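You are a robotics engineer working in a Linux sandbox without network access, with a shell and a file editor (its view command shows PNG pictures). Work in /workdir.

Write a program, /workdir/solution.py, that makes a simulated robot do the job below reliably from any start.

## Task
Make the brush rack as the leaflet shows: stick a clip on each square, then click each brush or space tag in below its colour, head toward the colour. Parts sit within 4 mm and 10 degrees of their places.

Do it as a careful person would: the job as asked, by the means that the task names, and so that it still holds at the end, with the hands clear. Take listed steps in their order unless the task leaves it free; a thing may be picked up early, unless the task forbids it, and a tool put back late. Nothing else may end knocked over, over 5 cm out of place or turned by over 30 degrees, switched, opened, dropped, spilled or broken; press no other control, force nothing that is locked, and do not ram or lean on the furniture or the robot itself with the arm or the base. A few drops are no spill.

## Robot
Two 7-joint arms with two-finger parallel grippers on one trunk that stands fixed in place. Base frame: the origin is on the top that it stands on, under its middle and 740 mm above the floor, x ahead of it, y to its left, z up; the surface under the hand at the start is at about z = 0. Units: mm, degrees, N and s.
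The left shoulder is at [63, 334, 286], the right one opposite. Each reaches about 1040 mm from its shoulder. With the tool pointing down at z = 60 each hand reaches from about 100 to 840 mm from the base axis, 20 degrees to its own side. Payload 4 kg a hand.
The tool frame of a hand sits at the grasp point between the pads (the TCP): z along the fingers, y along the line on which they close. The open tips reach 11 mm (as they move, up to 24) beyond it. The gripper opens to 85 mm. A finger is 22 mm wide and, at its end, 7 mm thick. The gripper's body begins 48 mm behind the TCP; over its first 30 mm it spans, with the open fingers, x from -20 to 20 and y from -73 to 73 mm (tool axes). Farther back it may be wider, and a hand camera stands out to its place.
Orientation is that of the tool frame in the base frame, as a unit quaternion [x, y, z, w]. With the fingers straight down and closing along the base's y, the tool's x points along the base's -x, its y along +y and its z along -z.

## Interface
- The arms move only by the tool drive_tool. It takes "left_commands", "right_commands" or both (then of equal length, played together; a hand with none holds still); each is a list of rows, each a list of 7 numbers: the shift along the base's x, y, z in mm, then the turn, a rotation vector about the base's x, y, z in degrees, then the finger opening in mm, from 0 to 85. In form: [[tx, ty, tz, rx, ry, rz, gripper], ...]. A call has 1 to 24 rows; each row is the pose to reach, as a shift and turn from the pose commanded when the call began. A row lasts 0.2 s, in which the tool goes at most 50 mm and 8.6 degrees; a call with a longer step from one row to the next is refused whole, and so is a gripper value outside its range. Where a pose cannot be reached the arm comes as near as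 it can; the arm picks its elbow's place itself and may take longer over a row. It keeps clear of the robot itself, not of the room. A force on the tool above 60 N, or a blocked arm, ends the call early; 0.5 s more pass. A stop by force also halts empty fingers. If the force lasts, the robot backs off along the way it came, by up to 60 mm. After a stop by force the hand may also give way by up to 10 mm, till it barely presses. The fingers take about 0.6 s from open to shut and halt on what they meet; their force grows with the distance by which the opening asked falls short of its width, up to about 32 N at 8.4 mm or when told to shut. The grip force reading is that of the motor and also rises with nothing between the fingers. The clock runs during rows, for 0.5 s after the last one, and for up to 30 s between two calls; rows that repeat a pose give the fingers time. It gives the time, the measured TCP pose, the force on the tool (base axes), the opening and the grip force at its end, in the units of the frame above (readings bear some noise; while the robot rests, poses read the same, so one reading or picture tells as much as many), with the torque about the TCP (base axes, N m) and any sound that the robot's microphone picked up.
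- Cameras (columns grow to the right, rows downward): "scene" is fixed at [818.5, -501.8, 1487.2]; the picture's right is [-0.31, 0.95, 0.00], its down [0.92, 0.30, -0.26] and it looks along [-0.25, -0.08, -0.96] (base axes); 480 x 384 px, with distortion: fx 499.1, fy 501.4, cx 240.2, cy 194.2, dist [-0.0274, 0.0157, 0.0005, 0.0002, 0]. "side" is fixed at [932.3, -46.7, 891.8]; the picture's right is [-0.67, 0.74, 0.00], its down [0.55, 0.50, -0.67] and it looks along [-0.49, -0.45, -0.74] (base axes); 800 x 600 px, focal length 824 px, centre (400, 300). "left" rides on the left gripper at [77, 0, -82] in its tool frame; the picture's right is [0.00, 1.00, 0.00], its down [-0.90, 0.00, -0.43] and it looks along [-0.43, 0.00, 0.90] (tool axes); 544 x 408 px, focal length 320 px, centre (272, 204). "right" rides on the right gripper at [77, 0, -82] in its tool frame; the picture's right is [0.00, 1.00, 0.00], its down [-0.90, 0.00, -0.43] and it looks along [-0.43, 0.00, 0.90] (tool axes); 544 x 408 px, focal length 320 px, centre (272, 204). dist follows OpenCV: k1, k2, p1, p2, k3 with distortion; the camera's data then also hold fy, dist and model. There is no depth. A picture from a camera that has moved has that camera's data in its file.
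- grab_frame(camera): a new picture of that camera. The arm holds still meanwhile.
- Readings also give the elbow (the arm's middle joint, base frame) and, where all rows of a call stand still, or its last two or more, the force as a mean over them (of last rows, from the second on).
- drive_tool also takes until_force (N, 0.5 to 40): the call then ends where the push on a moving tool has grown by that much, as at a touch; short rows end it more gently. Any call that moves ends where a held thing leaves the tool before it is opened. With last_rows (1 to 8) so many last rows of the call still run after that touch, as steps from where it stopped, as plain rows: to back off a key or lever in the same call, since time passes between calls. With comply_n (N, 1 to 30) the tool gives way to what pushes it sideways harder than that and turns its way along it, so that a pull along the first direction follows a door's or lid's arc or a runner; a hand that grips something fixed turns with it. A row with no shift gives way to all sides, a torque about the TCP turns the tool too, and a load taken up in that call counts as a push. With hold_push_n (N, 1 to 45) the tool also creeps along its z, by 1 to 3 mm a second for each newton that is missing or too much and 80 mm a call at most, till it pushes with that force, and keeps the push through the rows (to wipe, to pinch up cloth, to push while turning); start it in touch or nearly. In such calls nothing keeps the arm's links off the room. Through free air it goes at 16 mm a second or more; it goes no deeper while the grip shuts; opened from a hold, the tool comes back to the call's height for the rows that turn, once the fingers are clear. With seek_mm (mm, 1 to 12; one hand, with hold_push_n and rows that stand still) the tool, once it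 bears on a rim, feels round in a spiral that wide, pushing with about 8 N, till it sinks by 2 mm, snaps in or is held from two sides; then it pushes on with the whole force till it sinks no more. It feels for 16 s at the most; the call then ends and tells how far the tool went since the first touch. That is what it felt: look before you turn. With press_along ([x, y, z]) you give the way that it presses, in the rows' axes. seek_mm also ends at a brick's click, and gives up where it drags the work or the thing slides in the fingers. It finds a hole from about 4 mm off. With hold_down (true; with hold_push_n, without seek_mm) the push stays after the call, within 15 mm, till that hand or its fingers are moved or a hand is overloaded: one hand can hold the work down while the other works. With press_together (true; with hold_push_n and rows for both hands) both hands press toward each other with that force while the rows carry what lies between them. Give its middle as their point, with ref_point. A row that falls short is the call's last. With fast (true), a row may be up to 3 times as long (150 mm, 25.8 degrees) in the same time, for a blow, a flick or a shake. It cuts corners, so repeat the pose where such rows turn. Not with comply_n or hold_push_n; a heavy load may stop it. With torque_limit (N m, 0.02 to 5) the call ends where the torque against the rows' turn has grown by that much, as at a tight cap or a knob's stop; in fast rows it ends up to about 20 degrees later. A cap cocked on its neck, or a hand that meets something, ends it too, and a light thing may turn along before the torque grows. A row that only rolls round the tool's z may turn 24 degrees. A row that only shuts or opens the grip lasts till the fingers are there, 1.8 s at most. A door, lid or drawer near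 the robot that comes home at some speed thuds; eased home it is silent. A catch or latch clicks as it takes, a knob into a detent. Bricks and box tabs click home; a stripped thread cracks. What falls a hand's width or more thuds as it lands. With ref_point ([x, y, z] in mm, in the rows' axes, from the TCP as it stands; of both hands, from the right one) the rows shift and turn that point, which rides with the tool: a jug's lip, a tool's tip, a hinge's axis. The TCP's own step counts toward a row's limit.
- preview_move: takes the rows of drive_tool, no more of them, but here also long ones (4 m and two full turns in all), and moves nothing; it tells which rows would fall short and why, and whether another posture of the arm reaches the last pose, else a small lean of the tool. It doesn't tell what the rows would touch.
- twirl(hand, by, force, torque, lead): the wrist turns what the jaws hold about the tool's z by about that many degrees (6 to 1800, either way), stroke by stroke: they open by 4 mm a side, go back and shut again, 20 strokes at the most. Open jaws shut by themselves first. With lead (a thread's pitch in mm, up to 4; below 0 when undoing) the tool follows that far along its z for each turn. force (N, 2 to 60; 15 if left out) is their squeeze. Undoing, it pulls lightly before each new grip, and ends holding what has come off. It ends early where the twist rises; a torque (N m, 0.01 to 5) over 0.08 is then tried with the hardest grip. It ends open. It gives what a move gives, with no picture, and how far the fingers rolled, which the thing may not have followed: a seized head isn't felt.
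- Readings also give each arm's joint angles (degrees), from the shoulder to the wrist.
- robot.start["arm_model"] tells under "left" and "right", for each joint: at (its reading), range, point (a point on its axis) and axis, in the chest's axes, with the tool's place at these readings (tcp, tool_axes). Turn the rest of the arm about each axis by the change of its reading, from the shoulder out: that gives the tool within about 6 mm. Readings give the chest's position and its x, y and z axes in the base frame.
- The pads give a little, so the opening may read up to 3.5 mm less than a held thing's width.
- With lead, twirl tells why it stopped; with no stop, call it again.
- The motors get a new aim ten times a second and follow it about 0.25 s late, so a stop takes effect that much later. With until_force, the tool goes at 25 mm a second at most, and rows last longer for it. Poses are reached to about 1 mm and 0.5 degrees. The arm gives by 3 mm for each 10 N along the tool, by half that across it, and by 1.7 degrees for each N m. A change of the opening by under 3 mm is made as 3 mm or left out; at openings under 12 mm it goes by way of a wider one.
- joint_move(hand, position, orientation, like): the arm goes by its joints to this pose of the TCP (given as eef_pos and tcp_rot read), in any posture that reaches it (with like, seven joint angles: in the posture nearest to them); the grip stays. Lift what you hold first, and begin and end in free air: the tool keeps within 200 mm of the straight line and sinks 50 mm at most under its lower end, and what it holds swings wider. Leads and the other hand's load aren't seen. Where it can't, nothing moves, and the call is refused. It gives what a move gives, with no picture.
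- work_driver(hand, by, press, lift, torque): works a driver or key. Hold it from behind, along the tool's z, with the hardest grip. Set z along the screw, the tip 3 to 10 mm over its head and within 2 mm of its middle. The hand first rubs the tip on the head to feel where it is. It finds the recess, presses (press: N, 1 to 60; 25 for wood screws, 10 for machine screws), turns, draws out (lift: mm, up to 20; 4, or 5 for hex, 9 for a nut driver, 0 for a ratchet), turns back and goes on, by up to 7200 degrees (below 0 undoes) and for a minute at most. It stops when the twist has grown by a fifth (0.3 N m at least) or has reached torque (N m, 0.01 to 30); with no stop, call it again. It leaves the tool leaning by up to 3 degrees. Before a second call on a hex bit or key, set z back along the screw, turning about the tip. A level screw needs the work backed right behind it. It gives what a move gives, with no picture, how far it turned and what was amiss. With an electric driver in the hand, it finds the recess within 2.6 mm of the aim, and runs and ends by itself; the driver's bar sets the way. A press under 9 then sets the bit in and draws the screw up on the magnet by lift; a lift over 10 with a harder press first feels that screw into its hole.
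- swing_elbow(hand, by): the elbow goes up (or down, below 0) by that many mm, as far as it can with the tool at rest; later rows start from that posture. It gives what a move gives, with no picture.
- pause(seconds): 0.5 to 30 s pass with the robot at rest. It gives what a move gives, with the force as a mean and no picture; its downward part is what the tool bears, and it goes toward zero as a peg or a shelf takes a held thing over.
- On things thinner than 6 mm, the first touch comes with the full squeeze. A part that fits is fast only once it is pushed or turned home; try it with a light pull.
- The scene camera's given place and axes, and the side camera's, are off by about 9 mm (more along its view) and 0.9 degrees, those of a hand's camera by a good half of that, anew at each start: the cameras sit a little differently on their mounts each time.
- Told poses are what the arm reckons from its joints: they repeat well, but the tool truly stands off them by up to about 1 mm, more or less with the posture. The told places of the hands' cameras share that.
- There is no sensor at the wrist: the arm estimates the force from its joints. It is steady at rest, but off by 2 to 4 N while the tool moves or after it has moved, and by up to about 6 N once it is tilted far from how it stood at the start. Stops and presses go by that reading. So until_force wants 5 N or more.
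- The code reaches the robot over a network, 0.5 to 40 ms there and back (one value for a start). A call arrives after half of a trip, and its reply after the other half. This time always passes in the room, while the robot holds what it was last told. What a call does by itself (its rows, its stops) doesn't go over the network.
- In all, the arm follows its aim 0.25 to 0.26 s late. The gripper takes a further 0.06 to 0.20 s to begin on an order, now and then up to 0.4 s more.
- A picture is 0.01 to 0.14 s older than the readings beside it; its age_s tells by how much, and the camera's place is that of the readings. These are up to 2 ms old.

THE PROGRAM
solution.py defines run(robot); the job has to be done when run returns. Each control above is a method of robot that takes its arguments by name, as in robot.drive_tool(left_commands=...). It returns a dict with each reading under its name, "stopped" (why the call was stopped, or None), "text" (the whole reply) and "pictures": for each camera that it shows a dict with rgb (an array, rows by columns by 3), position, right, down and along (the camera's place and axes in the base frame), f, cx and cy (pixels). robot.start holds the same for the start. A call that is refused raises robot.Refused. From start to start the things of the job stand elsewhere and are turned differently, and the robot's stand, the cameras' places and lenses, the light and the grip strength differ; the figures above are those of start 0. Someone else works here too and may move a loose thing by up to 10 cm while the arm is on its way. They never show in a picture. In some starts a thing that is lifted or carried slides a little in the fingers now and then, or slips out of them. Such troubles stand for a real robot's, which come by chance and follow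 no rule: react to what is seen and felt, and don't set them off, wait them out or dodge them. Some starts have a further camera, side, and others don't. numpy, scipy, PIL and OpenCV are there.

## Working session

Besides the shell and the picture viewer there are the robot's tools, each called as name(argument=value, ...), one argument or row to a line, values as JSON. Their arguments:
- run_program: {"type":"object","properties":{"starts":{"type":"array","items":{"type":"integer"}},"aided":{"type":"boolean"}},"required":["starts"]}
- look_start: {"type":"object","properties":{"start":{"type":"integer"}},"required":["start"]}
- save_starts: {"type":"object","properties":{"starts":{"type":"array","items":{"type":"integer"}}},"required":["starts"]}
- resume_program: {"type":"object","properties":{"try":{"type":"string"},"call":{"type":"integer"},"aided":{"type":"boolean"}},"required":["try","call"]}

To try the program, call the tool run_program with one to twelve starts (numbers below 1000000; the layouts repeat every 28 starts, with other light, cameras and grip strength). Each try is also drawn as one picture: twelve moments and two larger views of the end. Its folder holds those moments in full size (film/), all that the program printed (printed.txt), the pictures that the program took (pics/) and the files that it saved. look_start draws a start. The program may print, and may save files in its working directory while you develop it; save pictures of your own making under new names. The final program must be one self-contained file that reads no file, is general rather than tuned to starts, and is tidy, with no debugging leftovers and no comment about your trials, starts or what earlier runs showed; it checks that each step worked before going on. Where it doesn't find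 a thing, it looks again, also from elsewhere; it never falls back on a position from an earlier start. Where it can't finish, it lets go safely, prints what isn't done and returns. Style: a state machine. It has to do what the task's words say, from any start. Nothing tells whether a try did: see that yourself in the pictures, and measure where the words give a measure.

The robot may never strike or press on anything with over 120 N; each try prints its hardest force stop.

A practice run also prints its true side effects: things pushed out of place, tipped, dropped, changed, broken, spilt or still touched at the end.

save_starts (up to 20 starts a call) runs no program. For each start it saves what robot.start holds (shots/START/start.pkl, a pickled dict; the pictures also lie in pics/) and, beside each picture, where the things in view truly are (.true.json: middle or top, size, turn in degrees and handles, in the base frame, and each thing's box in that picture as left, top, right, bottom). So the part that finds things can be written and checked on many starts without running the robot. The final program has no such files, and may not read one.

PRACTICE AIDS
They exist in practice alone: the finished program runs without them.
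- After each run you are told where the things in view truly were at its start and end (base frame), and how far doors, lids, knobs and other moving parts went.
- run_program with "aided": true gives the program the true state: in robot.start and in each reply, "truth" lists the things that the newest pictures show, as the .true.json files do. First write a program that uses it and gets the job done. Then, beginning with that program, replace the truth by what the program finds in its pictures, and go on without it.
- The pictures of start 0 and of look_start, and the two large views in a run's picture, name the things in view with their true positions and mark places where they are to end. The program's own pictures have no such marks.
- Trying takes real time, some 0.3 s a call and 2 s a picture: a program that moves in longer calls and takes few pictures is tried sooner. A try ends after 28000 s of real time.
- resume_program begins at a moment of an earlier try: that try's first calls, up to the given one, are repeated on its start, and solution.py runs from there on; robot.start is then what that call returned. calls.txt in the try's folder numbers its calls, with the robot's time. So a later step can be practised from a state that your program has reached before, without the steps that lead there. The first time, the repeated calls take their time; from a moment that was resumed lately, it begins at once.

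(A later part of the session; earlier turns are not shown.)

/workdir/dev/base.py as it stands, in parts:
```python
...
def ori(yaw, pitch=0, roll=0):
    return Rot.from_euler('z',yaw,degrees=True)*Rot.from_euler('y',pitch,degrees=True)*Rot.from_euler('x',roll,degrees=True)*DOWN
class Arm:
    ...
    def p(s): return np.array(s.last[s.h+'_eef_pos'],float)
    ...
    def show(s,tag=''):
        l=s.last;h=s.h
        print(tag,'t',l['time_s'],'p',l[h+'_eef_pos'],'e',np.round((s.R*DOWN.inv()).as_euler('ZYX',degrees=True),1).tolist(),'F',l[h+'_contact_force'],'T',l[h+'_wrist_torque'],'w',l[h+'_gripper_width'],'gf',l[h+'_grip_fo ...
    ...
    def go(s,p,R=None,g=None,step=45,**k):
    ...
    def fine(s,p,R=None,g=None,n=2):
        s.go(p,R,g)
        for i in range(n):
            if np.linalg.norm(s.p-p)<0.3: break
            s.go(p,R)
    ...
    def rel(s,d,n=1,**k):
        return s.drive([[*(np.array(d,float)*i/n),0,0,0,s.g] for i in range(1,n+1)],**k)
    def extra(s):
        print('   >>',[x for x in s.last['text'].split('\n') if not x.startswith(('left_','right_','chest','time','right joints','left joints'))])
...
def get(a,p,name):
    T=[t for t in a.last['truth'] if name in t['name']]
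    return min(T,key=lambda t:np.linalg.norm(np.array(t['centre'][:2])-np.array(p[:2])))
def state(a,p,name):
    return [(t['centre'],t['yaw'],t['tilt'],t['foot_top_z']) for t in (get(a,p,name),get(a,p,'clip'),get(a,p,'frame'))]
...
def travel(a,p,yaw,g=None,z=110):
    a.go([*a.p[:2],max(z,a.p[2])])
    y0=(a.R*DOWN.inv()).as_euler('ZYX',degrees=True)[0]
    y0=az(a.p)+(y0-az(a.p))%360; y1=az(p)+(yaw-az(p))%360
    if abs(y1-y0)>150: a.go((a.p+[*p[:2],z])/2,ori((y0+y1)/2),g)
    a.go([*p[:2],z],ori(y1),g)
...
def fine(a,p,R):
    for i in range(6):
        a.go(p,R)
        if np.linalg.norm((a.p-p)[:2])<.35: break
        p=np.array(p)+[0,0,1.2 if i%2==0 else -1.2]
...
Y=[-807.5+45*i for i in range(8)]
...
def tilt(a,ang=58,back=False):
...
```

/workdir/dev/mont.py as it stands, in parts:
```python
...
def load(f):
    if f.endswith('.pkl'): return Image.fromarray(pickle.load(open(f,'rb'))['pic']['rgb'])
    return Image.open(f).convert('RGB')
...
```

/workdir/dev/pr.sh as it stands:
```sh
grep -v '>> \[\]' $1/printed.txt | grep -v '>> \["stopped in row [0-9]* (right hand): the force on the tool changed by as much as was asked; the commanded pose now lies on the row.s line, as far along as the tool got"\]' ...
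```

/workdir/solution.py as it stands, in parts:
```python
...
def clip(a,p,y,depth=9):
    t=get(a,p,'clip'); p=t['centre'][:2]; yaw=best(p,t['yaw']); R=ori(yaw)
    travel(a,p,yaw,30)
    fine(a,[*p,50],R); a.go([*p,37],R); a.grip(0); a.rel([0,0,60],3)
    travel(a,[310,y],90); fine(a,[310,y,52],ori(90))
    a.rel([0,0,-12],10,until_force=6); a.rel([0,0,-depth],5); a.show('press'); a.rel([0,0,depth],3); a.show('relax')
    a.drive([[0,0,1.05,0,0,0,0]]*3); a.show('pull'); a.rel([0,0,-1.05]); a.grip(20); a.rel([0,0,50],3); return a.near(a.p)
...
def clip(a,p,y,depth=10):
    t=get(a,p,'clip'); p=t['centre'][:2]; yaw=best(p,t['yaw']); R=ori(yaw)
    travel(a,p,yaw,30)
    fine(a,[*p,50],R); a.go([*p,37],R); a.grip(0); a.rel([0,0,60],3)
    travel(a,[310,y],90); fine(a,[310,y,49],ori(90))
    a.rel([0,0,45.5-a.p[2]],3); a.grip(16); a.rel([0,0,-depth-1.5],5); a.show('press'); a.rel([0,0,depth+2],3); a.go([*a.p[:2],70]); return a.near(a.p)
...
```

```bash
cd /workdir && sh dev/pr.sh runs/022_start0
```

```text
grip t 176.1 p [507.4, -395.2, 33.8] e [175.6, 0.3, -0.2] F [-1.1, -0.2, -0.1] T [-0.08, -0.3, 0.07] w 22.1 gf 32.0 
   truth space tag [325.0, -764.0, 38.0] 90.0 1 [33.0, 44.0]
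laid t 188.2 p [345.2, -764.8, 44.7] e [-0.1, -0.3, 0.2] F [-2.7, 0.5, 0.9] T [-0.09, -0.37, 0.03] w 22.1 gf 32.1 
[([325.0, -765.0, 24.0], 90.0, 2, [17.0, 30.0]), ([312.0, -764.0, 24.0], -91.0, 0, [17.0, 31.0]), ([332.0, -650.0, 15.0], 90.0, 0, [8.0, 22.0])]
grip t 199.2 p [448.7, -343.1, 33.1] e [-176.2, -0.0, 0.1] F [-1.4, -0.3, -0.2] T [-0.1, -0.24, 0.15] w 19.2 gf 31.7 
   truth ink brush [328.0, -672.0, 46.0] 90.0 0 [35.0, 58.0]
laid t 206.6 p [357.9, -671.8, 43.8] e [-179.8, 0.5, 0.2] F [-1.1, -0.4, 0.1] T [-0.05, -0.07, 0.13] w 19.2 gf 32.1 
[([328.0, -672.0, 30.0], 90.0, 0, [18.0, 42.0]), ([310.0, -672.0, 24.0], 90.0, 0, [17.0, 31.0]), ([332.0, -650.0, 15.0], 90.0, 0, [8.0, 22.0])]
grip t 215.1 p [448.1, -951.8, 34.0] e [86.1, -0.1, -0.2] F [-1.2, 1.4, 0.9] T [-0.27, -0.21, -0.05] w 22.1 gf 31.7 
   truth space tag [322.0, -628.0, 37.0] 90.0 0 [32.0, 43.0]
laid t 226.6 p [344.0, -627.7, 44.3] e [0.1, -0.2, -0.0] F [0.9, -0.3, 0.5] T [-0.14, -0.12, 0.14] w 22.1 gf 31.6 
[([323.0, -628.0, 24.0], 90.0, 2, [17.0, 30.0]), ([310.0, -628.0, 24.0], 90.0, 0, [17.0, 31.0]), ([332.0, -650.0, 15.0], 90.0, 0, [8.0, 22.0])]
red t 239.2 p [442.0, -197.3, 32.2] e [-106.1, -0.1, 0.1] F [-1.7, 0.5, 0.6] T [-0.11, -0.23, -0.05] w 19.2 gf 31.4 
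grip t 250.6 p [450.0, -349.7, 34.2] e [179.7, -0.3, 0.2] F [-1.5, -0.2, -0.5] T [-0.04, -0.23, 0.0] w 19.2 gf 31.8 
   truth ink brush [328.0, -539.0, 42.0] 91.0 0 [30.0, 54.0]
laid t 256.7 p [358.9, -537.6, 45.3] e [179.8, 0.0, 0.2] F [-0.2, 1.0, 0.9] T [-0.07, -0.07, -0.02] w 19.2 gf 32.2 
[([329.0, -536.0, 30.0], 94.0, 0, [18.0, 42.0]), ([311.0, -538.0, 24.0], 90.0, 0, [17.0, 31.0]), ([332.0, -650.0, 15.0], 90.0, 0, [8.0, 22.0])]
MARK 258.9
CLICK -762.5 tag 0 32
above t 264.4 p [311.8, -763.6, 53.0] e [90.4, -0.1, -0.2] F [-1.5, 0.6, 0.6] T [-0.08, -0.22, 0.18] w 32.8 gf 0.1 
  step t 265.1 p [312.2, -763.6, 52.1] e [90.4, 0.0, -0.3] F [-1.2, 1.0, 1.2] T [-0.09, -0.35, 0.1] w 32.8 gf 0.3 
  step t 265.8 p [312.1, -763.8, 52.0] e [90.4, 0.0, -0.3] F [-1.5, 0.8, 2.4] T [-0.1, -0.37, 0.11] w 32.8 gf 0.3 
  step t 266.5 p [312.1, -763.9, 51.8] e [90.4, 0.0, -0.5] F [-2.1, 1.1, 4.9] T [-0.06, -0.43, 0.13] w 32.8 gf 0.2 
  step t 267.2 p [312.3, -764.0, 51.7] e [90.5, 0.0, -0.6] F [-2.2, 2.0, 6.9] T [-0.12, -0.47, 0.13] w 32.8 gf 0.3 
  step t 267.9 p [312.4, -764.0, 51.7] e [90.5, 0.0, -0.6] F [-2.2, 2.0, 6.8] T [-0.13, -0.45, 0.13] w 32.8 gf 0.5 
  step t 268.6 p [313.2, -764.1, 51.3] e [90.5, 0.0, -0.8] F [-1.4, 1.7, 8.8] T [-0.11, -0.49, 0.15] w 33.3 gf 1.4 
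  step t 269.3 p [313.7, -763.7, 50.8] e [90.4, 0.0, -0.8] F [-1.6, 1.5, 9.1] T [-0.07, -0.47, 0.09] w 33.3 gf 0.4 
   >> ['heard: snap']
[([325.0, -764.0, 23.0], 90.0, 0, [17.0, 28.0]), ([312.0, -764.0, 24.0], -91.0, 0, [17.0, 31.0]), ([332.0, -650.0, 15.0], 90.0, 0, [8.0, 22.0])]
CLICK -672.5 ink 1 14
above t 278.5 p [310.3, -672.1, 51.1] e [89.7, 0.3, -0.0] F [-0.6, -0.6, 0.3] T [0.06, -0.11, 0.06] w 13.5 gf 0.0 
  step t 279.2 p [310.6, -671.8, 51.4] e [89.7, 0.3, -0.0] F [-1.0, -0.4, 0.0] T [0.07, -0.2, 0.11] w 13.5 gf 0.0 
  step t 279.9 p [310.8, -672.1, 50.6] e [89.7, 0.3, -0.2] F [-1.3, -0.2, 1.3] T [0.09, -0.3, 0.12] w 13.5 gf 0.1 
  step t 280.6 p [311.0, -672.5, 50.5] e [89.7, 0.3, -0.2] F [-1.3, 0.2, 4.5] T [0.1, -0.29, 0.13] w 13.5 gf 0.5 
  step t 281.3 p [311.0, -672.6, 50.5] e [89.7, 0.3, -0.2] F [-1.2, 0.1, 4.6] T [0.08, -0.27, 0.13] w 13.5 gf 0.2 
  step t 282.0 p [311.1, -672.8, 50.6] e [89.7, 0.3, -0.2] F [-1.8, 0.7, 6.7] T [0.13, -0.25, 0.14] w 13.5 gf 0.2 
  step t 282.7 p [310.8, -672.4, 49.5] e [89.6, 0.3, -0.2] F [-1.6, 0.7, 7.2] T [0.09, -0.2, 0.17] w 13.5 gf 0.1 
   >> ['heard: snap']
[([328.0, -672.0, 29.0], 90.0, 0, [17.0, 41.0]), ([310.0, -672.0, 24.0], 90.0, 0, [17.0, 31.0]), ([332.0, -650.0, 15.0], 90.0, 0, [8.0, 22.0])]
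CLICK -627.5 tag 20 0
above t 288.4 p [330.4, -628.1, 55.5] e [90.1, 0.3, 0.0] F [-1.2, 0.6, 0.4] T [-0.11, -0.25, 0.06] w 0.0 gf 25.7 
  step t 289.1 p [330.3, -628.0, 54.4] e [90.1, 0.3, 0.0] F [-1.0, 0.5, 0.4] T [-0.11, -0.26, 0.19] w 0.0 gf 26.2 
  step t 289.8 p [330.1, -627.9, 53.4] e [90.1, 0.3, 0.0] F [-1.0, 0.8, 0.7] T [-0.15, -0.23, 0.2] w 0.0 gf 25.4 
  step t 290.5 p [330.3, -628.0, 52.9] e [90.1, 0.3, -0.2] F [-0.5, 0.7, 2.1] T [-0.13, -0.24, 0.14] w 0.0 gf 25.8 
  step t 291.2 p [330.3, -628.1, 52.9] e [90.1, 0.3, 0.0] F [-1.1, 0.8, 3.6] T [-0.1, -0.25, 0.14] w 0.0 gf 26.0 
  step t 291.9 p [330.6, -628.3, 52.8] e [90.2, 0.2, 0.0] F [-1.3, 1.0, 5.7] T [-0.07, -0.23, 0.15] w 0.0 gf 25.8 
  step t 292.6 p [330.7, -628.4, 52.7] e [90.2, 0.2, -0.1] F [-1.5, 1.5, 8.0] T [-0.08, -0.2, 0.15] w 0.0 gf 26.1 
  step t 293.3 p [330.8, -628.7, 52.6] e [90.2, 0.2, -0.1] F [-1.8, 1.7, 10.1] T [-0.02, -0.19, 0.16] w 0.0 gf 26.2 
  step t 294.0 p [330.9, -628.8, 52.6] e [90.2, 0.2, -0.1] F [-2.2, 2.5, 12.7] T [-0.02, -0.16, 0.15] w 0.0 gf 25.1 
[([323.0, -628.0, 24.0], 91.0, 2, [17.0, 30.0]), ([310.0, -628.0, 24.0], 90.0, 0, [17.0, 31.0]), ([332.0, -650.0, 15.0], 90.0, 0, [8.0, 22.0])]
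CLICK -537.5 ink 14 0
above t 302.0 p [325.1, -538.0, 54.3] e [90.0, -0.4, 0.2] F [-0.9, 0.5, -1.0] T [-0.14, -0.17, 0.17] w 0.0 gf 26.3 
  step t 302.7 p [325.1, -538.0, 53.0] e [90.0, -0.4, 0.2] F [-0.8, 0.5, -0.8] T [-0.1, -0.15, 0.12] w 0.0 gf 25.5 
  step t 303.4 p [324.6, -538.4, 52.0] e [90.0, -0.4, 0.2] F [-1.0, 0.0, -0.8] T [-0.03, -0.19, 0.07] w 0.0 gf 26.0 
  step t 304.1 p [324.8, -538.2, 50.8] e [90.0, -0.4, 0.2] F [-0.8, 0.0, -0.6] T [-0.2, -0.04, 0.18] w 0.0 gf 25.9 
  step t 304.8 p [324.9, -538.2, 50.4] e [90.0, -0.4, 0.1] F [-0.6, 0.1, 1.3] T [-0.13, -0.1, 0.17] w 0.0 gf 24.9 
  step t 305.5 p [324.8, -538.3, 50.4] e [90.0, -0.4, 0.1] F [-0.6, 0.1, 2.6] T [-0.12, -0.06, 0.17] w 0.0 gf 25.9 
  step t 306.2 p [324.8, -538.3, 50.3] e [90.0, -0.4, 0.1] F [-0.9, 0.4, 5.2] T [-0.09, -0.07, 0.17] w 0.0 gf 26.1 
  step t 306.9 p [324.8, -538.3, 50.3] e [90.0, -0.4, 0.1] F [-1.5, 1.1, 7.8] T [-0.12, -0.08, 0.16] w 0.0 gf 25.7 
  step t 307.6 p [324.8, -538.4, 50.1] e [90.0, -0.5, -0.2] F [-1.6, 1.2, 10.9] T [-0.03, -0.08, 0.16] w 0.0 gf 25.9 
  step t 308.3 p [325.0, -538.4, 49.5] e [90.0, -0.5, -0.2] F [-1.5, 1.5, 11.6] T [-0.08, -0.11, 0.15] w 0.0 gf 25.5 
   >> ['heard: snap']
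[([329.0, -536.0, 29.0], 94.0, 0, [17.0, 41.0]), ([311.0, -538.0, 24.0], 90.0, 0, [17.0, 31.0]), ([332.0, -650.0, 15.0], 90.0, 0, [8.0, 22.0])]
frame [332.0, -650.0, 15.0] 90.0
     1 clip -20.0 -1.5 24.0 -181.0 0
     1 tag -7.0 -1.5 23.0 0.0 0
     2 clip -22.0 0.5 24.0 -180.0 0
     3 brush -4.0 0.5 29.0 0.0 0
     3 clip -22.0 0.5 24.0 0.0 0
     4 clip -22.0 -0.5 24.0 0.0 0
     4 tag -9.0 -0.5 24.0 1.0 2
     5 clip -21.0 -0.5 24.0 0.0 0
     6 brush -3.0 1.5 29.0 4.0 0
     6 clip -21.0 -0.5 24.0 0.0 0
     7 clip -22.0 -0.5 24.0 -180.0 0
rim t 320.6 p [221.0, -650.1, 41.5] e [90.2, 0.2, 0.2] F [1.7, 0.9, 0.0] T [-0.43, -0.2, 0.09] w 16.9 gf 32.1 
tilt t 325.9 p [356.3, -650.2, 220.2] e [89.6, 0.1, 58.0] F [-4.1, 0.0, 2.6] T [0.03, -0.59, -0.24] w 16.9 gf 32.3 
frame [392.0, -650.0, 112.0] 58
frame [333.0, -650.0, 15.0] 90.0
     1 clip -21.0 -1.5 24.0 -181.0 0
     1 tag -7.0 -1.5 23.0 0.0 0
     2 clip -22.0 0.5 24.0 -180.0 0
     3 brush -4.0 0.5 29.0 0.0 0
     3 clip -22.0 0.5 24.0 0.0 0
     4 clip -22.0 -0.5 24.0 0.0 0
     4 tag -9.0 -0.5 24.0 1.0 2
     5 clip -21.0 -0.5 24.0 0.0 0
     6 brush -3.0 1.5 29.0 4.0 0
     6 clip -21.0 0.5 24.0 0.0 0
     7 clip -22.0 -0.5 24.0 -180.0 0
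                                                                                                                                                                                                                            
```

```bash
cd /workdir && grep -E ' (258.9|31[0-3]\..) s' runs/022_start0/calls.txt; cat >> dev/base.py <<'EOF'
def over(a,y,name,dx,g,z0,depth,yaw=90):
    c=get(a,[310,y],'clip')['centre']
    print('OVER',y,name,dx,g)
    travel(a,[c[0]+dx,c[1]],yaw,g,z=85); fine(a,[c[0]+dx,c[1],68 if name=='ink' else 60],ori(yaw))
    a.rel([0,0,z0-a.p[2]],3); a.rel([0,0,-depth],8); a.show('  over'); a.extra()
    a.rel([0,0,depth+5],1); a.extra(); a.go([*a.p[:2],80]); a.extra(); a.go([*a.p[:2],85]); print(state(a,c,name))
EOF
cat dev/base.py > solution.py; cat >> solution.py <<'EOF'
def run(robot):
    a=Arm(robot); a.go([*a.p[:2],110]); robot.grab_frame(camera='scene'); a.go([*a.p[:2],112])
    over(a,Y[1],'tag',0,32,53,14)
    over(a,Y[3],'ink',1,14,52,13)
    over(a,Y[4],'tag',20,0,54,13)
    over(a,Y[6],'ink',14,0,52,13)
    tilt(a)
    print(' '*3000)
EOF
```

```text
220 258.9 s drive_tool
221 258.9 s grab_frame
287 310.4 s drive_tool
288 311.1 s drive_tool
289 311.1 s grab_frame
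290 311.8 s drive_tool
291 312.5 s drive_tool
```

resume_program(
  try="022_start0",
  call=221,
  aided=true,
)

```text
start 0: the program ran to its end; ended at 321 s after 57 calls; force stops 0; side effects: none; picture: runs/023_start0/film.png
truly, at the start (base frame, mm): beaded brush frame middle [332.0, -650.0, 15.0], turned 90.0 degrees; adhesive brush clip middle [491.0, -943.0, 15.0], turned 127.0 degrees; adhesive brush clip middle [413.0, -893.0, 15.0], turned -115.0 degrees; adhesive brush clip middle [527.0, -585.0, 15.0], turned 73.0 degrees; adhesive brush clip middle [540.0, -808.0, 15.0], turned 171.0 degrees; adhesive brush clip middle [544.0, -870.0, 15.0], turned 155.0 degrees; adhesive brush clip middle [498.0, -875.0, 15.0], turned -105.0 degrees; adhesive brush clip middle [500.0, -530.0, 15.0], turned 90.0 degrees; adhesive brush clip middle [417.0, -409.0, 15.0], turned -58.0 degrees; ink brush middle [434.0, -226.0, 18.0], turned 164.0 degrees; space tag middle [528.0, -396.0, 14.0], turned -94.0 degrees; ink brush middle [248.0, -1049.0, 20.0], turned 69.0 degrees; ink brush middle [419.0, -345.0, 20.0], turned 94.0 degrees; space tag middle [447.0, -973.0, 14.0], turned 176.0 degrees; ink brush middle [410.0, -1084.0, 17.0], turned 104.0 degrees; ink brush middle [242.0, -230.0, 19.0], turned 96.0 degrees
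truly, at the end (base frame, mm): beaded brush frame middle [332.0, -649.0, 15.0], turned 90.0 degrees; adhesive brush clip middle [491.0, -943.0, 15.0], turned 127.0 degrees; adhesive brush clip middle [313.0, -764.0, 24.0], turned -90.0 degrees; adhesive brush clip middle [310.0, -582.0, 24.0], turned 91.0 degrees; adhesive brush clip middle [310.0, -627.0, 24.0], turned 91.0 degrees; adhesive brush clip middle [525.0, -665.0, 15.0], turned 80.0 degrees; adhesive brush clip middle [311.0, -716.0, 24.0], turned -89.0 degrees; adhesive brush clip middle [310.0, -537.0, 24.0], turned 90.0 degrees; adhesive brush clip middle [309.0, -492.0, 24.0], turned -90.0 degrees; ink brush middle [328.0, -535.0, 29.0], turned 95.0 degrees; space tag middle [326.0, -763.0, 23.0], turned 90.0 degrees; ink brush middle [247.0, -1050.0, 19.0], turned 69.0 degrees; ink brush middle [543.0, -668.0, 20.0], turned 79.0 degrees; space tag middle [323.0, -627.0, 23.0], turned 91.0 degrees; ink brush middle [410.0, -1084.0, 17.0], turned 104.0 degrees; ink brush middle [242.0, -230.0, 19.0], turned 96.0 degrees
```

```bash
cd /workdir && sh dev/pr.sh runs/023_start0
```

```text
OVER -762.5 tag 0 32
  over t 268.6 p [316.9, -764.5, 49.5] e [90.3, 0.3, -1.3] F [1.4, 3.2, 17.4] T [0.02, -0.43, -0.03] w 35.1 gf 3.2 
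   >> ['heard: snap']
   >> ['stopped in row 1 (right hand): the held thing left the tool; the commanded pose is now the measured one']
[([325.0, -764.0, 23.0], 90.0, 0, [17.0, 28.0]), ([312.0, -764.0, 24.0], -91.0, 0, [17.0, 31.0]), ([332.0, -650.0, 15.0], 90.0, 0, [8.0, 22.0])]
OVER -672.5 ink 1 14
  over t 278.2 p [311.3, -672.5, 49.6] e [90.0, 0.2, -0.4] F [-3.6, 3.6, 25.9] T [0.12, -0.33, 0.15] w 12.5 gf 10.9 
   >> ['heard: snap']
[([328.0, -671.0, 29.0], 89.0, 0, [17.0, 41.0]), ([310.0, -671.0, 24.0], 89.0, 0, [17.0, 31.0]), ([332.0, -650.0, 15.0], 90.0, 0, [8.0, 22.0])]
OVER -627.5 tag 20 0
  over t 286.4 p [330.4, -628.3, 51.9] e [90.0, 0.0, -0.2] F [-4.7, 4.9, 23.9] T [0.0, -0.14, 0.16] w 0.0 gf 21.7 
   >> ['heard: snap']
[([323.0, -628.0, 23.0], 90.0, 0, [17.0, 28.0]), ([310.0, -628.0, 24.0], 90.0, 0, [17.0, 31.0]), ([332.0, -650.0, 15.0], 90.0, 0, [8.0, 22.0])]
OVER -537.5 ink 14 0
  over t 295.9 p [325.1, -538.2, 49.2] e [90.2, -0.4, -0.4] F [-6.2, 3.2, 29.9] T [0.04, -0.24, 0.12] w 0.0 gf 22.2 
   >> ['heard: snap']
[([329.0, -536.0, 29.0], 94.0, 0, [17.0, 41.0]), ([311.0, -538.0, 24.0], 90.0, 0, [17.0, 31.0]), ([332.0, -650.0, 15.0], 90.0, 0, [8.0, 22.0])]
frame [332.0, -650.0, 15.0] 90.0
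     1 clip -20.0 -1.5 24.0 -181.0 0
     1 tag -7.0 -1.5 23.0 0.0 0
     2 clip -22.0 0.5 24.0 -180.0 0
     3 brush -4.0 1.5 29.0 -1.0 0
     3 clip -21.0 1.5 24.0 -1.0 0
     4 clip -22.0 -0.5 24.0 0.0 0
     4 tag -9.0 -0.5 23.0 0.0 0
     5 clip -21.0 -0.5 24.0 0.0 0
     6 brush -3.0 1.5 29.0 4.0 0
     6 clip -21.0 -0.5 24.0 0.0 0
     7 clip -22.0 -0.5 24.0 -180.0 0
rim t 304.4 p [221.3, -649.9, 42.2] e [90.2, -0.0, 0.2] F [0.2, -0.4, 0.9] T [0.02, -0.45, 0.16] w 16.9 gf 32.0 
tilt t 309.8 p [358.6, -648.9, 220.8] e [90.1, -0.1, 58.1] F [-4.7, 0.5, -1.3] T [-0.05, -0.7, 0.08] w 16.9 gf 31.7 
frame [394.0, -649.0, 112.0] 58
frame [332.0, -649.0, 15.0] 90.0
     1 clip -19.0 -2.5 24.0 -180.0 0
     1 tag -6.0 -1.5 23.0 0.0 0
     2 clip -21.0 0.5 24.0 -179.0 0
     4 clip -22.0 -0.5 24.0 1.0 0
     4 tag -9.0 -0.5 23.0 1.0 0
     5 clip -22.0 -0.5 24.0 1.0 0
     6 brush -4.0 1.5 29.0 5.0 0
     6 clip -22.0 -0.5 24.0 0.0 0
     7 clip -23.0 -0.5 24.0 -180.0 0
                                                                                                                                                                                                                            
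```

```bash
cd /workdir && grep -E ' (29[6-9]\..) s' runs/023_start0/calls.txt; 
cat dev/base.py > solution.py; cat >> solution.py <<'EOF'
def run(robot):
    a=Arm(robot); a.go([*a.p[:2],110]); robot.grab_frame(camera='scene'); a.go([*a.p[:2],112])
    over(a,Y[1],'tag',0,0,57,5)
    over(a,Y[3],'ink',0,0,57,5)
    over(a,Y[4],'tag',0,0,57,12)
    over(a,Y[6],'ink',0,0,57,12)
    over(a,Y[2],'ink',0,0,57,8)
    over(a,Y[5],'ink',0,0,57,8)
    over(a,Y[7],'ink',0,0,57,12)
    tilt(a)
    print(' '*3000)
EOF
```

```text
258 296.6 s drive_tool
259 297.2 s drive_tool
260 298.0 s drive_tool
261 298.7 s drive_tool
262 298.7 s grab_frame
263 299.4 s drive_tool
```

resume_program(
  try="023_start0",
  call=260,
  aided=true,
)

```text
start 0: the program ran to its end; ended at 393 s after 98 calls; force stops 0; side effects: none; picture: runs/024_start0/film.png
truly, at the start (base frame, mm): beaded brush frame middle [332.0, -650.0, 15.0], turned 90.0 degrees; adhesive brush clip middle [491.0, -943.0, 15.0], turned 127.0 degrees; adhesive brush clip middle [413.0, -893.0, 15.0], turned -115.0 degrees; adhesive brush clip middle [527.0, -585.0, 15.0], turned 73.0 degrees; adhesive brush clip middle [540.0, -808.0, 15.0], turned 171.0 degrees; adhesive brush clip middle [544.0, -870.0, 15.0], turned 155.0 degrees; adhesive brush clip middle [498.0, -875.0, 15.0], turned -105.0 degrees; adhesive brush clip middle [500.0, -530.0, 15.0], turned 90.0 degrees; adhesive brush clip middle [417.0, -409.0, 15.0], turned -58.0 degrees; ink brush middle [434.0, -226.0, 18.0], turned 164.0 degrees; space tag middle [528.0, -396.0, 14.0], turned -94.0 degrees; ink brush middle [248.0, -1049.0, 20.0], turned 69.0 degrees; ink brush middle [419.0, -345.0, 20.0], turned 94.0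 degrees; space tag middle [447.0, -973.0, 14.0], turned 176.0 degrees; ink brush middle [410.0, -1084.0, 17.0], turned 104.0 degrees; ink brush middle [242.0, -230.0, 19.0], turned 96.0 degrees
truly, at the end (base frame, mm): beaded brush frame middle [332.0, -650.0, 15.0], turned 90.0 degrees; adhesive brush clip middle [491.0, -943.0, 15.0], turned 127.0 degrees; adhesive brush clip middle [312.0, -764.0, 24.0], turned -91.0 degrees; adhesive brush clip middle [311.0, -583.0, 24.0], turned 90.0 degrees; adhesive brush clip middle [310.0, -628.0, 24.0], turned 91.0 degrees; adhesive brush clip middle [311.0, -671.0, 24.0], turned 90.0 degrees; adhesive brush clip middle [311.0, -717.0, 24.0], turned -90.0 degrees; adhesive brush clip middle [311.0, -538.0, 24.0], turned 90.0 degrees; adhesive brush clip middle [310.0, -493.0, 24.0], turned -90.0 degrees; ink brush middle [329.0, -536.0, 29.0], turned 95.0 degrees; space tag middle [326.0, -764.0, 23.0], turned 90.0 degrees; ink brush middle [247.0, -1050.0, 19.0], turned 69.0 degrees; ink brush middle [329.0, -671.0, 29.0], turned 89.0 degrees; space tag middle [324.0, -628.0, 23.0], turned 91.0 degrees; ink brush middle [410.0, -1084.0, 17.0], turned 104.0 degrees; ink brush middle [242.0, -230.0, 19.0], turned 96.0 degrees
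```

```bash
cd /workdir && sh dev/pr.sh runs/024_start0
```

```text
OVER -762.5 tag 0 0
  over t 306.9 p [312.9, -763.7, 54.5] e [90.1, -0.3, -0.2] F [-1.4, 1.0, 4.6] T [-0.06, -0.06, 0.05] w 0.0 gf 22.2 
[([325.0, -764.0, 23.0], 90.0, 0, [17.0, 28.0]), ([312.0, -764.0, 24.0], -91.0, 0, [17.0, 31.0]), ([332.0, -650.0, 15.0], 90.0, 0, [8.0, 22.0])]
OVER -672.5 ink 0 0
  over t 314.7 p [311.0, -671.7, 54.4] e [90.1, -0.2, 0.1] F [-1.3, 1.0, 4.6] T [-0.1, -0.22, 0.03] w 0.0 gf 21.8 
[([328.0, -671.0, 29.0], 89.0, 0, [17.0, 41.0]), ([311.0, -671.0, 24.0], 89.0, 0, [17.0, 31.0]), ([332.0, -650.0, 15.0], 90.0, 0, [8.0, 22.0])]
OVER -627.5 tag 0 0
  over t 325.1 p [310.3, -628.4, 54.2] e [90.0, -0.4, -0.1] F [-4.4, 5.5, 22.5] T [-0.05, -0.25, 0.09] w 0.0 gf 21.5 
[([323.0, -628.0, 23.0], 90.0, 0, [17.0, 28.0]), ([310.0, -628.0, 24.0], 90.0, 0, [17.0, 31.0]), ([332.0, -650.0, 15.0], 90.0, 0, [8.0, 22.0])]
OVER -537.5 ink 0 0
  over t 336.4 p [311.4, -538.9, 54.1] e [90.4, -0.3, -0.2] F [-5.0, 3.7, 28.9] T [0.1, -0.14, 0.1] w 0.0 gf 22.1 
[([329.0, -536.0, 29.0], 94.0, 0, [17.0, 41.0]), ([311.0, -538.0, 24.0], 90.0, 0, [17.0, 31.0]), ([332.0, -650.0, 15.0], 90.0, 0, [8.0, 22.0])]
OVER -717.5 ink 0 0
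  over t 344.6 p [310.8, -717.1, 54.4] e [89.5, 0.2, -0.1] F [-3.3, 2.3, 11.5] T [0.14, -0.37, 0.15] w 0.0 gf 22.2 
[([328.0, -671.0, 29.0], 89.0, 0, [17.0, 41.0]), ([310.0, -717.0, 24.0], -90.0, 0, [17.0, 31.0]), ([332.0, -650.0, 15.0], 90.0, 0, [8.0, 22.0])]
OVER -582.5 ink 0 0
  over t 356.1 p [311.6, -583.9, 54.3] e [89.5, 0.2, -0.2] F [-3.0, 2.1, 13.1] T [0.03, -0.11, 0.1] w 0.0 gf 22.0 
[([329.0, -536.0, 29.0], 94.0, 0, [17.0, 41.0]), ([311.0, -583.0, 24.0], 90.0, 0, [17.0, 31.0]), ([332.0, -650.0, 15.0], 90.0, 0, [8.0, 22.0])]
OVER -492.5 ink 0 0
  over t 366.7 p [312.0, -493.4, 53.8] e [90.0, 0.1, -0.2] F [-3.1, 3.6, 27.4] T [-0.02, -0.28, -0.02] w 0.0 gf 21.6 
[([329.0, -536.0, 29.0], 94.0, 0, [17.0, 41.0]), ([311.0, -493.0, 24.0], -90.0, 0, [17.0, 31.0]), ([332.0, -650.0, 15.0], 90.0, 0, [8.0, 22.0])]
frame [332.0, -650.0, 15.0] 90.0
     1 clip -20.0 -1.5 24.0 -181.0 0
     1 tag -7.0 -1.5 23.0 0.0 0
     2 clip -22.0 0.5 24.0 -180.0 0
     3 brush -4.0 1.5 29.0 -1.0 0
     3 clip -21.0 1.5 24.0 -1.0 0
     4 clip -22.0 -0.5 24.0 0.0 0
     4 tag -9.0 -0.5 23.0 0.0 0
     5 clip -21.0 -0.5 24.0 0.0 0
     6 brush -3.0 1.5 29.0 4.0 0
     6 clip -21.0 -0.5 24.0 0.0 0
     7 clip -21.0 -0.5 24.0 -180.0 0
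rim t 376.9 p [221.1, -650.1, 42.4] e [90.0, 0.2, 0.3] F [-1.6, 0.8, 0.3] T [-0.43, -0.18, 0.14] w 16.9 gf 31.7 
tilt t 382.2 p [356.7, -649.8, 220.7] e [89.9, 0.0, 57.7] F [-5.5, -2.5, 1.0] T [0.15, -0.65, -0.19] w 16.9 gf 31.9 
frame [393.0, -650.0, 112.0] 58
frame [332.0, -650.0, 15.0] 90.0
     1 clip -20.0 -1.5 24.0 -181.0 0
     1 tag -6.0 -1.5 23.0 0.0 0
     2 clip -21.0 0.5 24.0 -180.0 0
     3 brush -3.0 1.5 29.0 -1.0 0
     3 clip -21.0 1.5 24.0 0.0 0
     4 clip -22.0 -0.5 24.0 1.0 0
     4 tag -8.0 -0.5 23.0 1.0 0
     5 clip -21.0 -0.5 24.0 0.0 0
     6 brush -3.0 1.5 29.0 5.0 0
     6 clip -21.0 -0.5 24.0 0.0 0
     7 clip -22.0 -0.5 24.0 -180.0 0
                                                                                                                                                                                                                            
```

```bash
cd /workdir && cat runs/015_start0/pics/106_right.json; echo; python3 - <<'EOF'
import pickle,numpy as np
for s in range(0,28):
    d=pickle.load(open(f'/workdir/shots/{s}/start.pkl','rb'))
    p=d['pictures']['right']; m=d['arm_model']['right']
    from scipy.spatial.transform import Rotation as Rot
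    R=Rot.from_quat(d['right_tcp_rot'])
    print(s,{k:v for k,v in p.items() if k in('f','cx','cy','fy','dist')},p['rgb'].shape,np.round(R.inv().apply(p['position']-d['right_eef_pos']),1),np.round(R.inv().apply(p['along']),3),d['chest position'],m['point'][0],d['right_eef_pos'],d['right_joint angles'],d['left_eef_pos'])
print(d.keys(),p.keys())
EOF
```

```text
{"position": [434.2, -673.5, 141.3], "right": [-0.0011, -1.0, 0.0048], "down": [-0.9035, 0.0031, 0.4286], "along": [-0.4286, -0.0039, -0.9035], "f": 319.5, "cx": 272.0, "cy": 204.0, "age_s": 0.053}
0 {'f': 319.5, 'cx': 272.0, 'cy': 204.0} (408, 544, 3) [ 77.1  -0.3 -81.4] [-0.431 -0.     0.902] [-0.0, -0.1, 285.6] [60.0, -330.0, -128.3] [206.5, -781.2, 250.8] [-57.0, 25.8, 23.2, 85.3, -10.4, 71.0, -98.5] [579.4, -31.5, 265.5]
1 {'f': 319.5, 'cx': 272.0, 'cy': 204.0} (408, 544, 3) [ 77.    0.3 -81.8] [-0.43   0.     0.903] [-0.0, 0.0, 285.7] [60.0, -330.0, -128.3] [423.0, -533.6, 266.1] [-3.1, 18.5, 35.7, 95.1, -11.4, 70.0, -138.7] [371.9, -57.3, 337.2]
2 {'f': 319.5, 'cx': 272.0, 'cy': 204.0} (408, 544, 3) [ 77.5   0.5 -81.5] [-0.429 -0.002  0.903] [0.1, 0.0, 286.0] [60.0, -330.0, -128.3] [168.8, -662.8, 305.5] [-43.2, 6.6, 32.8, 100.7, -3.8, 73.7, -103.1] [375.8, -20.1, 255.0]
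3 {'f': 319.5, 'cx': 272.0, 'cy': 204.0} (408, 544, 3) [ 76.5  -0.3 -81.7] [-0.431 -0.002  0.902] [-0.1, 0.0, 285.9] [60.0, -330.0, -128.3] [207.3, -781.9, 263.2] [-58.8, 25.1, 20.4, 83.6, -8.9, 72.9, -100.1] [376.4, -15.2, 337.9]
4 {'f': 319.5, 'cx': 272.0, 'cy': 204.0} (408, 544, 3) [ 76.6   0.  -81.7] [-0.43  -0.     0.903] [-0.1, -0.1, 285.7] [60.0, -330.0, -128.3] [473.9, -584.5, 246.3] [-13.7, 28.1, 28.5, 83.6, -13.7, 71.8, -136.3] [543.4, -4.3, 282.2]
5 {'f': 319.5, 'cx': 272.0, 'cy': 204.0} (408, 544, 3) [ 76.6   0.2 -81.6] [-0.43   0.002  0.903] [-0.0, -0.0, 285.7] [60.0, -330.0, -128.3] [453.2, -488.3, 257.4] [10.1, 21.6, 45.3, 95.0, -16.3, 70.1, -141.3] [372.4, -48.7, 337.4]
6 {'f': 319.5, 'cx': 272.0, 'cy': 204.0} (408, 544, 3) [ 75.9  -0.1 -80. ] [-0.429 -0.     0.903] [0.3, -0.1, 285.7] [60.0, -330.0, -128.3] [423.9, -621.5, 274.3] [-29.2, 23.1, 14.3, 83.8, -5.8, 73.8, -135.9] [542.9, -23.7, 324.8]
7 {'f': 319.5, 'cx': 272.0, 'cy': 204.0} (408, 544, 3) [ 77.3   0.  -81.5] [-0.43  -0.     0.903] [0.1, 0.1, 285.8] [60.0, -330.0, -128.3] [67.8, -805.1, 298.5] [-73.0, 24.2, 25.2, 78.9, -10.2, 79.1, -81.8] [372.8, -50.6, 271.1]
8 {'f': 319.5, 'cx': 272.0, 'cy': 204.0} (408, 544, 3) [ 77.8  -0.6 -81.1] [-0.431  0.002  0.902] [-0.0, -0.1, 286.0] [60.0, -330.0, -128.3] [437.2, -612.3, 294.2] [-24.5, 23.3, 19.0, 80.3, -7.6, 77.7, -136.3] [375.2, -28.0, 271.2]
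9 {'f': 319.5, 'cx': 272.0, 'cy': 204.0} (408, 544, 3) [ 77.3   0.2 -81.8] [-0.431 -0.001  0.902] [0.1, 0.0, 285.7] [60.0, -330.0, -128.3] [453.2, -530.3, 303.8] [-1.3, 20.5, 37.2, 85.4, -12.5, 78.3, -140.7] [373.8, -43.7, 255.0]
10 {'f': 319.5, 'cx': 272.0, 'cy': 204.0} (408, 544, 3) [ 76.6  -0.3 -81.4] [-0.43  -0.     0.903] [-0.2, -0.0, 285.9] [60.0, -330.0, -128.3] [169.5, -662.1, 352.6] [-56.2, 5.0, 17.5, 93.0, -1.4, 82.3, -106.2] [452.1, -85.1, 285.3]
11 {'f': 319.5, 'cx': 272.0, 'cy': 204.0} (408, 544, 3) [ 77.2  -0.4 -81.6] [-0.43   0.002  0.903] [-0.0, 0.1, 285.8] [60.0, -330.0, -128.3] [410.5, -523.7, 339.3] [-0.8, 13.3, 36.6, 87.6, -7.9, 81.7, -142.2] [452.8, -76.2, 355.3]
12 {'f': 319.5, 'cx': 272.0, 'cy': 204.0} (408, 544, 3) [ 77.2  -0.2 -81.3] [-0.43   0.001  0.903] [0.2, -0.0, 285.7] [60.0, -330.0, -128.3] [208.7, -781.8, 288.7] [-56.6, 24.4, 23.8, 80.3, -9.8, 77.3, -99.4] [535.3, -94.6, 251.8]
13 {'f': 319.5, 'cx': 272.0, 'cy': 204.0} (408, 544, 3) [ 76.5   0.  -81.6] [-0.429 -0.001  0.903] [0.0, 0.2, 285.7] [60.0, -330.0, -128.3] [168.4, -662.6, 320.0] [-50.3, 5.9, 24.5, 98.3, -2.5, 76.3, -104.7] [450.4, -90.4, 262.3]
14 {'f': 319.5, 'cx': 272.0, 'cy': 204.0} (408, 544, 3) [ 76.8   0.9 -81.8] [-0.431  0.     0.902] [0.1, 0.0, 285.8] [60.0, -330.0, -128.3] [168.2, -662.9, 328.3] [-47.7, 5.6, 27.4, 97.1, -2.6, 77.9, -104.5] [374.8, -30.8, 272.6]
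15 {'f': 319.5, 'cx': 272.0, 'cy': 204.0} (408, 544, 3) [ 76.8   0.4 -81.6] [-0.43  -0.002  0.903] [-0.0, 0.1, 285.7] [60.0, -330.0, -128.3] [393.0, -543.8, 297.3] [-9.1, 13.6, 30.3, 94.3, -7.1, 74.0, -139.4] [540.5, -58.2, 303.4]
16 {'f': 319.5, 'cx': 272.0, 'cy': 204.0} (408, 544, 3) [ 77.    0.4 -81.6] [-0.432  0.     0.902] [-0.1, -0.2, 285.7] [60.0, -330.0, -128.3] [166.2, -662.2, 313.5] [-58.3, 5.9, 15.9, 99.3, -1.7, 75.1, -105.4] [372.2, -59.9, 225.6]
17 {'f': 319.5, 'cx': 272.0, 'cy': 204.0} (408, 544, 3) [ 77.2   0.4 -81.7] [-0.43  -0.002  0.903] [0.0, -0.1, 285.8] [60.0, -330.0, -128.3] [400.9, -581.9, 296.8] [-21.7, 16.8, 20.1, 89.2, -5.9, 75.0, -137.4] [375.2, -37.8, 271.5]
18 {'f': 319.5, 'cx': 272.0, 'cy': 204.0} (408, 544, 3) [ 77.3  -0.4 -81.4] [-0.431  0.     0.902] [-0.1, 0.0, 285.9] [60.0, -330.0, -128.3] [170.6, -662.3, 320.3] [-42.9, 6.0, 32.5, 98.5, -3.4, 76.4, -103.8] [376.4, -4.7, 277.4]
19 {'f': 319.5, 'cx': 272.0, 'cy': 204.0} (408, 544, 3) [ 77.4  -0.4 -81.8] [-0.43   0.001  0.903] [-0.1, 0.1, 285.8] [60.0, -330.0, -128.3] [411.5, -629.7, 291.3] [-32.9, 21.8, 11.4, 82.3, -4.3, 76.3, -135.4] [453.6, -74.2, 355.7]
20 {'f': 319.5, 'cx': 272.0, 'cy': 204.0} (408, 544, 3) [ 77.1   0.5 -81.7] [-0.43  -0.     0.903] [-0.0, -0.0, 285.9] [60.0, -330.0, -128.3] [170.1, -662.4, 348.9] [-54.2, 5.1, 19.7, 93.7, -1.7, 81.6, -105.8] [376.8, -5.9, 260.0]
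21 {'f': 319.5, 'cx': 272.0, 'cy': 204.0} (408, 544, 3) [ 77.1  -0.3 -81.6] [-0.43   0.     0.903] [0.0, 0.0, 285.8] [60.0, -330.0, -128.3] [208.4, -781.7, 285.2] [-56.5, 24.5, 23.9, 80.7, -10.0, 76.8, -99.2] [371.9, -56.8, 327.3]
22 {'f': 319.5, 'cx': 272.0, 'cy': 204.0} (408, 544, 3) [ 77.3  -0.3 -81.4] [-0.431  0.001  0.902] [0.0, -0.0, 285.8] [60.0, -330.0, -128.3] [349.9, -491.7, 349.3] [-9.9, 2.4, 20.6, 96.3, -0.9, 81.3, -149.4] [542.2, -40.0, 306.1]
23 {'f': 319.5, 'cx': 272.0, 'cy': 204.0} (408, 544, 3) [ 77.1   0.4 -81.8] [-0.431 -0.     0.902] [0.0, -0.0, 285.8] [60.0, -330.0, -128.3] [168.4, -662.6, 327.3] [-56.4, 5.6, 17.6, 97.1, -1.7, 77.6, -105.7] [369.5, -72.4, 335.5]
24 {'f': 319.5, 'cx': 272.0, 'cy': 204.0} (408, 544, 3) [ 77.2   0.5 -81.8] [-0.43  -0.002  0.903] [-0.0, 0.1, 285.9] [60.0, -330.0, -128.3] [207.5, -781.9, 304.9] [-49.5, 25.2, 35.7, 78.3, -14.6, 81.0, -95.2] [541.6, -43.3, 307.4]
25 {'f': 319.5, 'cx': 272.0, 'cy': 204.0} (408, 544, 3) [ 76.9  -0.2 -81.4] [-0.431  0.001  0.903] [0.0, 0.0, 285.8] [60.0, -330.0, -128.3] [429.5, -617.8, 303.9] [-21.9, 23.0, 24.7, 79.6, -9.6, 79.4, -133.3] [543.5, -5.9, 315.1]
26 {'f': 319.5, 'cx': 272.0, 'cy': 204.0} (408, 544, 3) [ 77.1  -0.5 -81.9] [-0.431  0.     0.902] [0.0, -0.0, 285.8] [60.0, -330.0, -128.3] [456.7, -566.4, 287.5] [-11.3, 23.2, 29.6, 83.3, -11.5, 76.6, -138.5] [543.2, -8.9, 306.3]
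27 {'f': 319.5, 'cx': 272.0, 'cy': 204.0} (408, 544, 3) [ 76.7  -0.5 -81.4] [-0.43  -0.     0.903] [0.1, -0.1, 285.7] [60.0, -330.0, -128.3] [434.3, -558.8, 350.0] [-5.6, 19.0, 37.9, 78.8, -11.6, 86.0, -137.3] [373.5, -44.9, 341.0]
dict_keys(['stopped', 'text', 'time_s', 'left_eef_pos', 'left_tcp_rot', 'left_contact_force', 'left_wrist_torque', 'left_gripper_width', 'left_grip_force', 'left_joint angles', 'left_elbow', 'right_eef_pos', 'right_tcp_rot', 'right_contact_force', 'right_wrist_torque', 'right_gripper_width', 'right_grip_force', 'right_joint angles', 'right_elbow', 'chest position', 'chest axes', 'pictures', 'arm_model']) dict_keys(['position', 'right', 'down', 'along', 'f', 'cx', 'cy', 'age_s', 'rgb'])
```

```bash
mkdir -p /workdir/src && cd /workdir && cat > dev/collect.py <<'EOF'
import pickle, json
import numpy as np, cv2
from scipy.spatial.transform import Rotation as Rot
DOWN = Rot.from_quat([0,1,0,0]); AX=np.array([60,-330.,0]); SH=np.array([60,-330,285.7])
def rz(a): return Rot.from_euler('z',a,degrees=True)
def rv(v): return Rot.from_rotvec(v,degrees=True)
def azim(p): return np.degrees(np.arctan2(p[1]-AX[1],p[0]-AX[0]))
def polar(p,R):
    a=azim(p); M=rz(-a)*R*(rz(180)*DOWN).inv()
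    z=M.apply([0,0,1]); ax=np.cross([0,0,1],z); n=np.linalg.norm(ax)
    lean=ax/max(n,1e-9)*np.degrees(np.arctan2(n,z[2]))
    spin=(rv(-lean)*M).as_rotvec(degrees=True)[2]
    return np.array([a,np.hypot(*(p-AX)[:2]),p[2],lean[0],lean[1],spin])
def unpolar(c):
    return AX+rz(c[0]).apply([c[1],0,c[2]]), rz(c[0])*rv([c[3],c[4],0])*rz(c[5]+180)*DOWN
class Arm:
    def __init__(s,r):
        s.r=r; s.last=r.start; s.sync(); s.g=85; s.log=[]
    def sync(s): s.p=np.array(s.last['right_eef_pos']); s.R=Rot.from_quat(s.last['right_tcp_rot'])
    def go(s,p,R):
        c0,c1=polar(s.p,s.R),polar(np.array(p,float),R)
        for n in range(1,200):
            W=[unpolar(c0+(c1-c0)*i/n) for i in range(n+1)]
            if all(np.linalg.norm(a[0]-b[0])<45 and np.degrees((a[1]*b[1].inv()).magnitude())<8.2 for a,b in zip(W,W[1:])): break
        W=W[1:]
        while W:
            w,W=W[:24],W[24:]
            s.last=s.r.drive_tool(right_commands=[[*map(float,p_-s.p),*map(float,(R_*s.R.inv()).as_rotvec(degrees=True)),s.g] for p_,R_ in w])
            s.p,s.R=w[-1]
            ex=[x for x in s.last['text'].split('\n') if not x.startswith(('left_','right_','chest','time','right joints','left joints'))]
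            if ex: print(ex); s.sync()
    def snap(s,tag):
        r=s.r.grab_frame(camera='right'); c=r['pictures']['right']
        cam=s.p+s.R.apply([77,0,-81.6])
        print(tag,'polar',np.round(polar(s.p,s.R)),'eef-cmd',np.round(s.last['right_eef_pos']-s.p,1),'cam-cmd',np.round(c['position']-cam,1),'ang',np.round(np.degrees(np.cross(s.R.apply([-.4304,0,.9026]),c['along'])),2),np.round((Rot.from_quat(s.last['right_tcp_rot'])*s.R.inv()).as_rotvec(degrees=True),2),s.last['right_joint angles'],r.get('right_eef_pos'))
        s.log.append(dict(tag=tag,pic=c,truth=r.get('truth'),p=s.p,q=s.R.as_quat(),mp=s.last['right_eef_pos'],mq=s.last['right_tcp_rot']))
    def view(s,pt,R,dist,tag):
        s.go(np.array(pt)-R.apply([-.4304,0,.9026])*dist-R.apply([77,0,-81.6]),R); s.snap(tag)
def run(robot):
    a=Arm(robot)
    robot.drive_tool(left_commands=[[0,40*i,0,0,0,0,85] for i in range(1,8)])
    T=robot.start['truth']
    a.go(a.p+[60,0,40],a.R)
    for r,az in [(680,-76),(680,-48),(680,-20),(600,12),(330,20),(330,-25),(350,-60)]:
        pt,R=unpolar([az,r,8,0,-25.5,0]); a.view(pt,R,335,'survey')
    f=[t for t in T if 'frame' in t['name']][0]['centre']; c=np.array([f[0]-50,f[1],17.])
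    for yaw,pitch,d,dy in [(180,25,260,0),(90,10,230,-40),(15,0,250,0),(270,0,200,60),(180,-10,170,-60)]:
        a.view(c+[0,dy,0],rz(yaw)*rv([0,pitch,0])*DOWN,d,'cal')
    P=[t for t in T if 'frame' not in t['name']]
    P.sort(key=lambda t:azim(t['centre']))
    for t in P:
        c=np.array(t['centre']); r=np.hypot(*(c-AX)[:2])
        if r<330: continue
        lean=-float(np.clip((r-660)/5,0,40))
        for side in ([-22,22] if 'clip' in t['name'] and t['tilt']>5 or t['tilt']>10 else [0]):
            a.view(c,unpolar([azim(c),r,0,side,lean,0])[1],185,'near '+t['name'])
    pickle.dump(dict(log=a.log,T=T),open('log.pkl','wb'))
    print(' '*3000)
EOF
cp dev/collect.py solution.py
```

```text
(no output)
```

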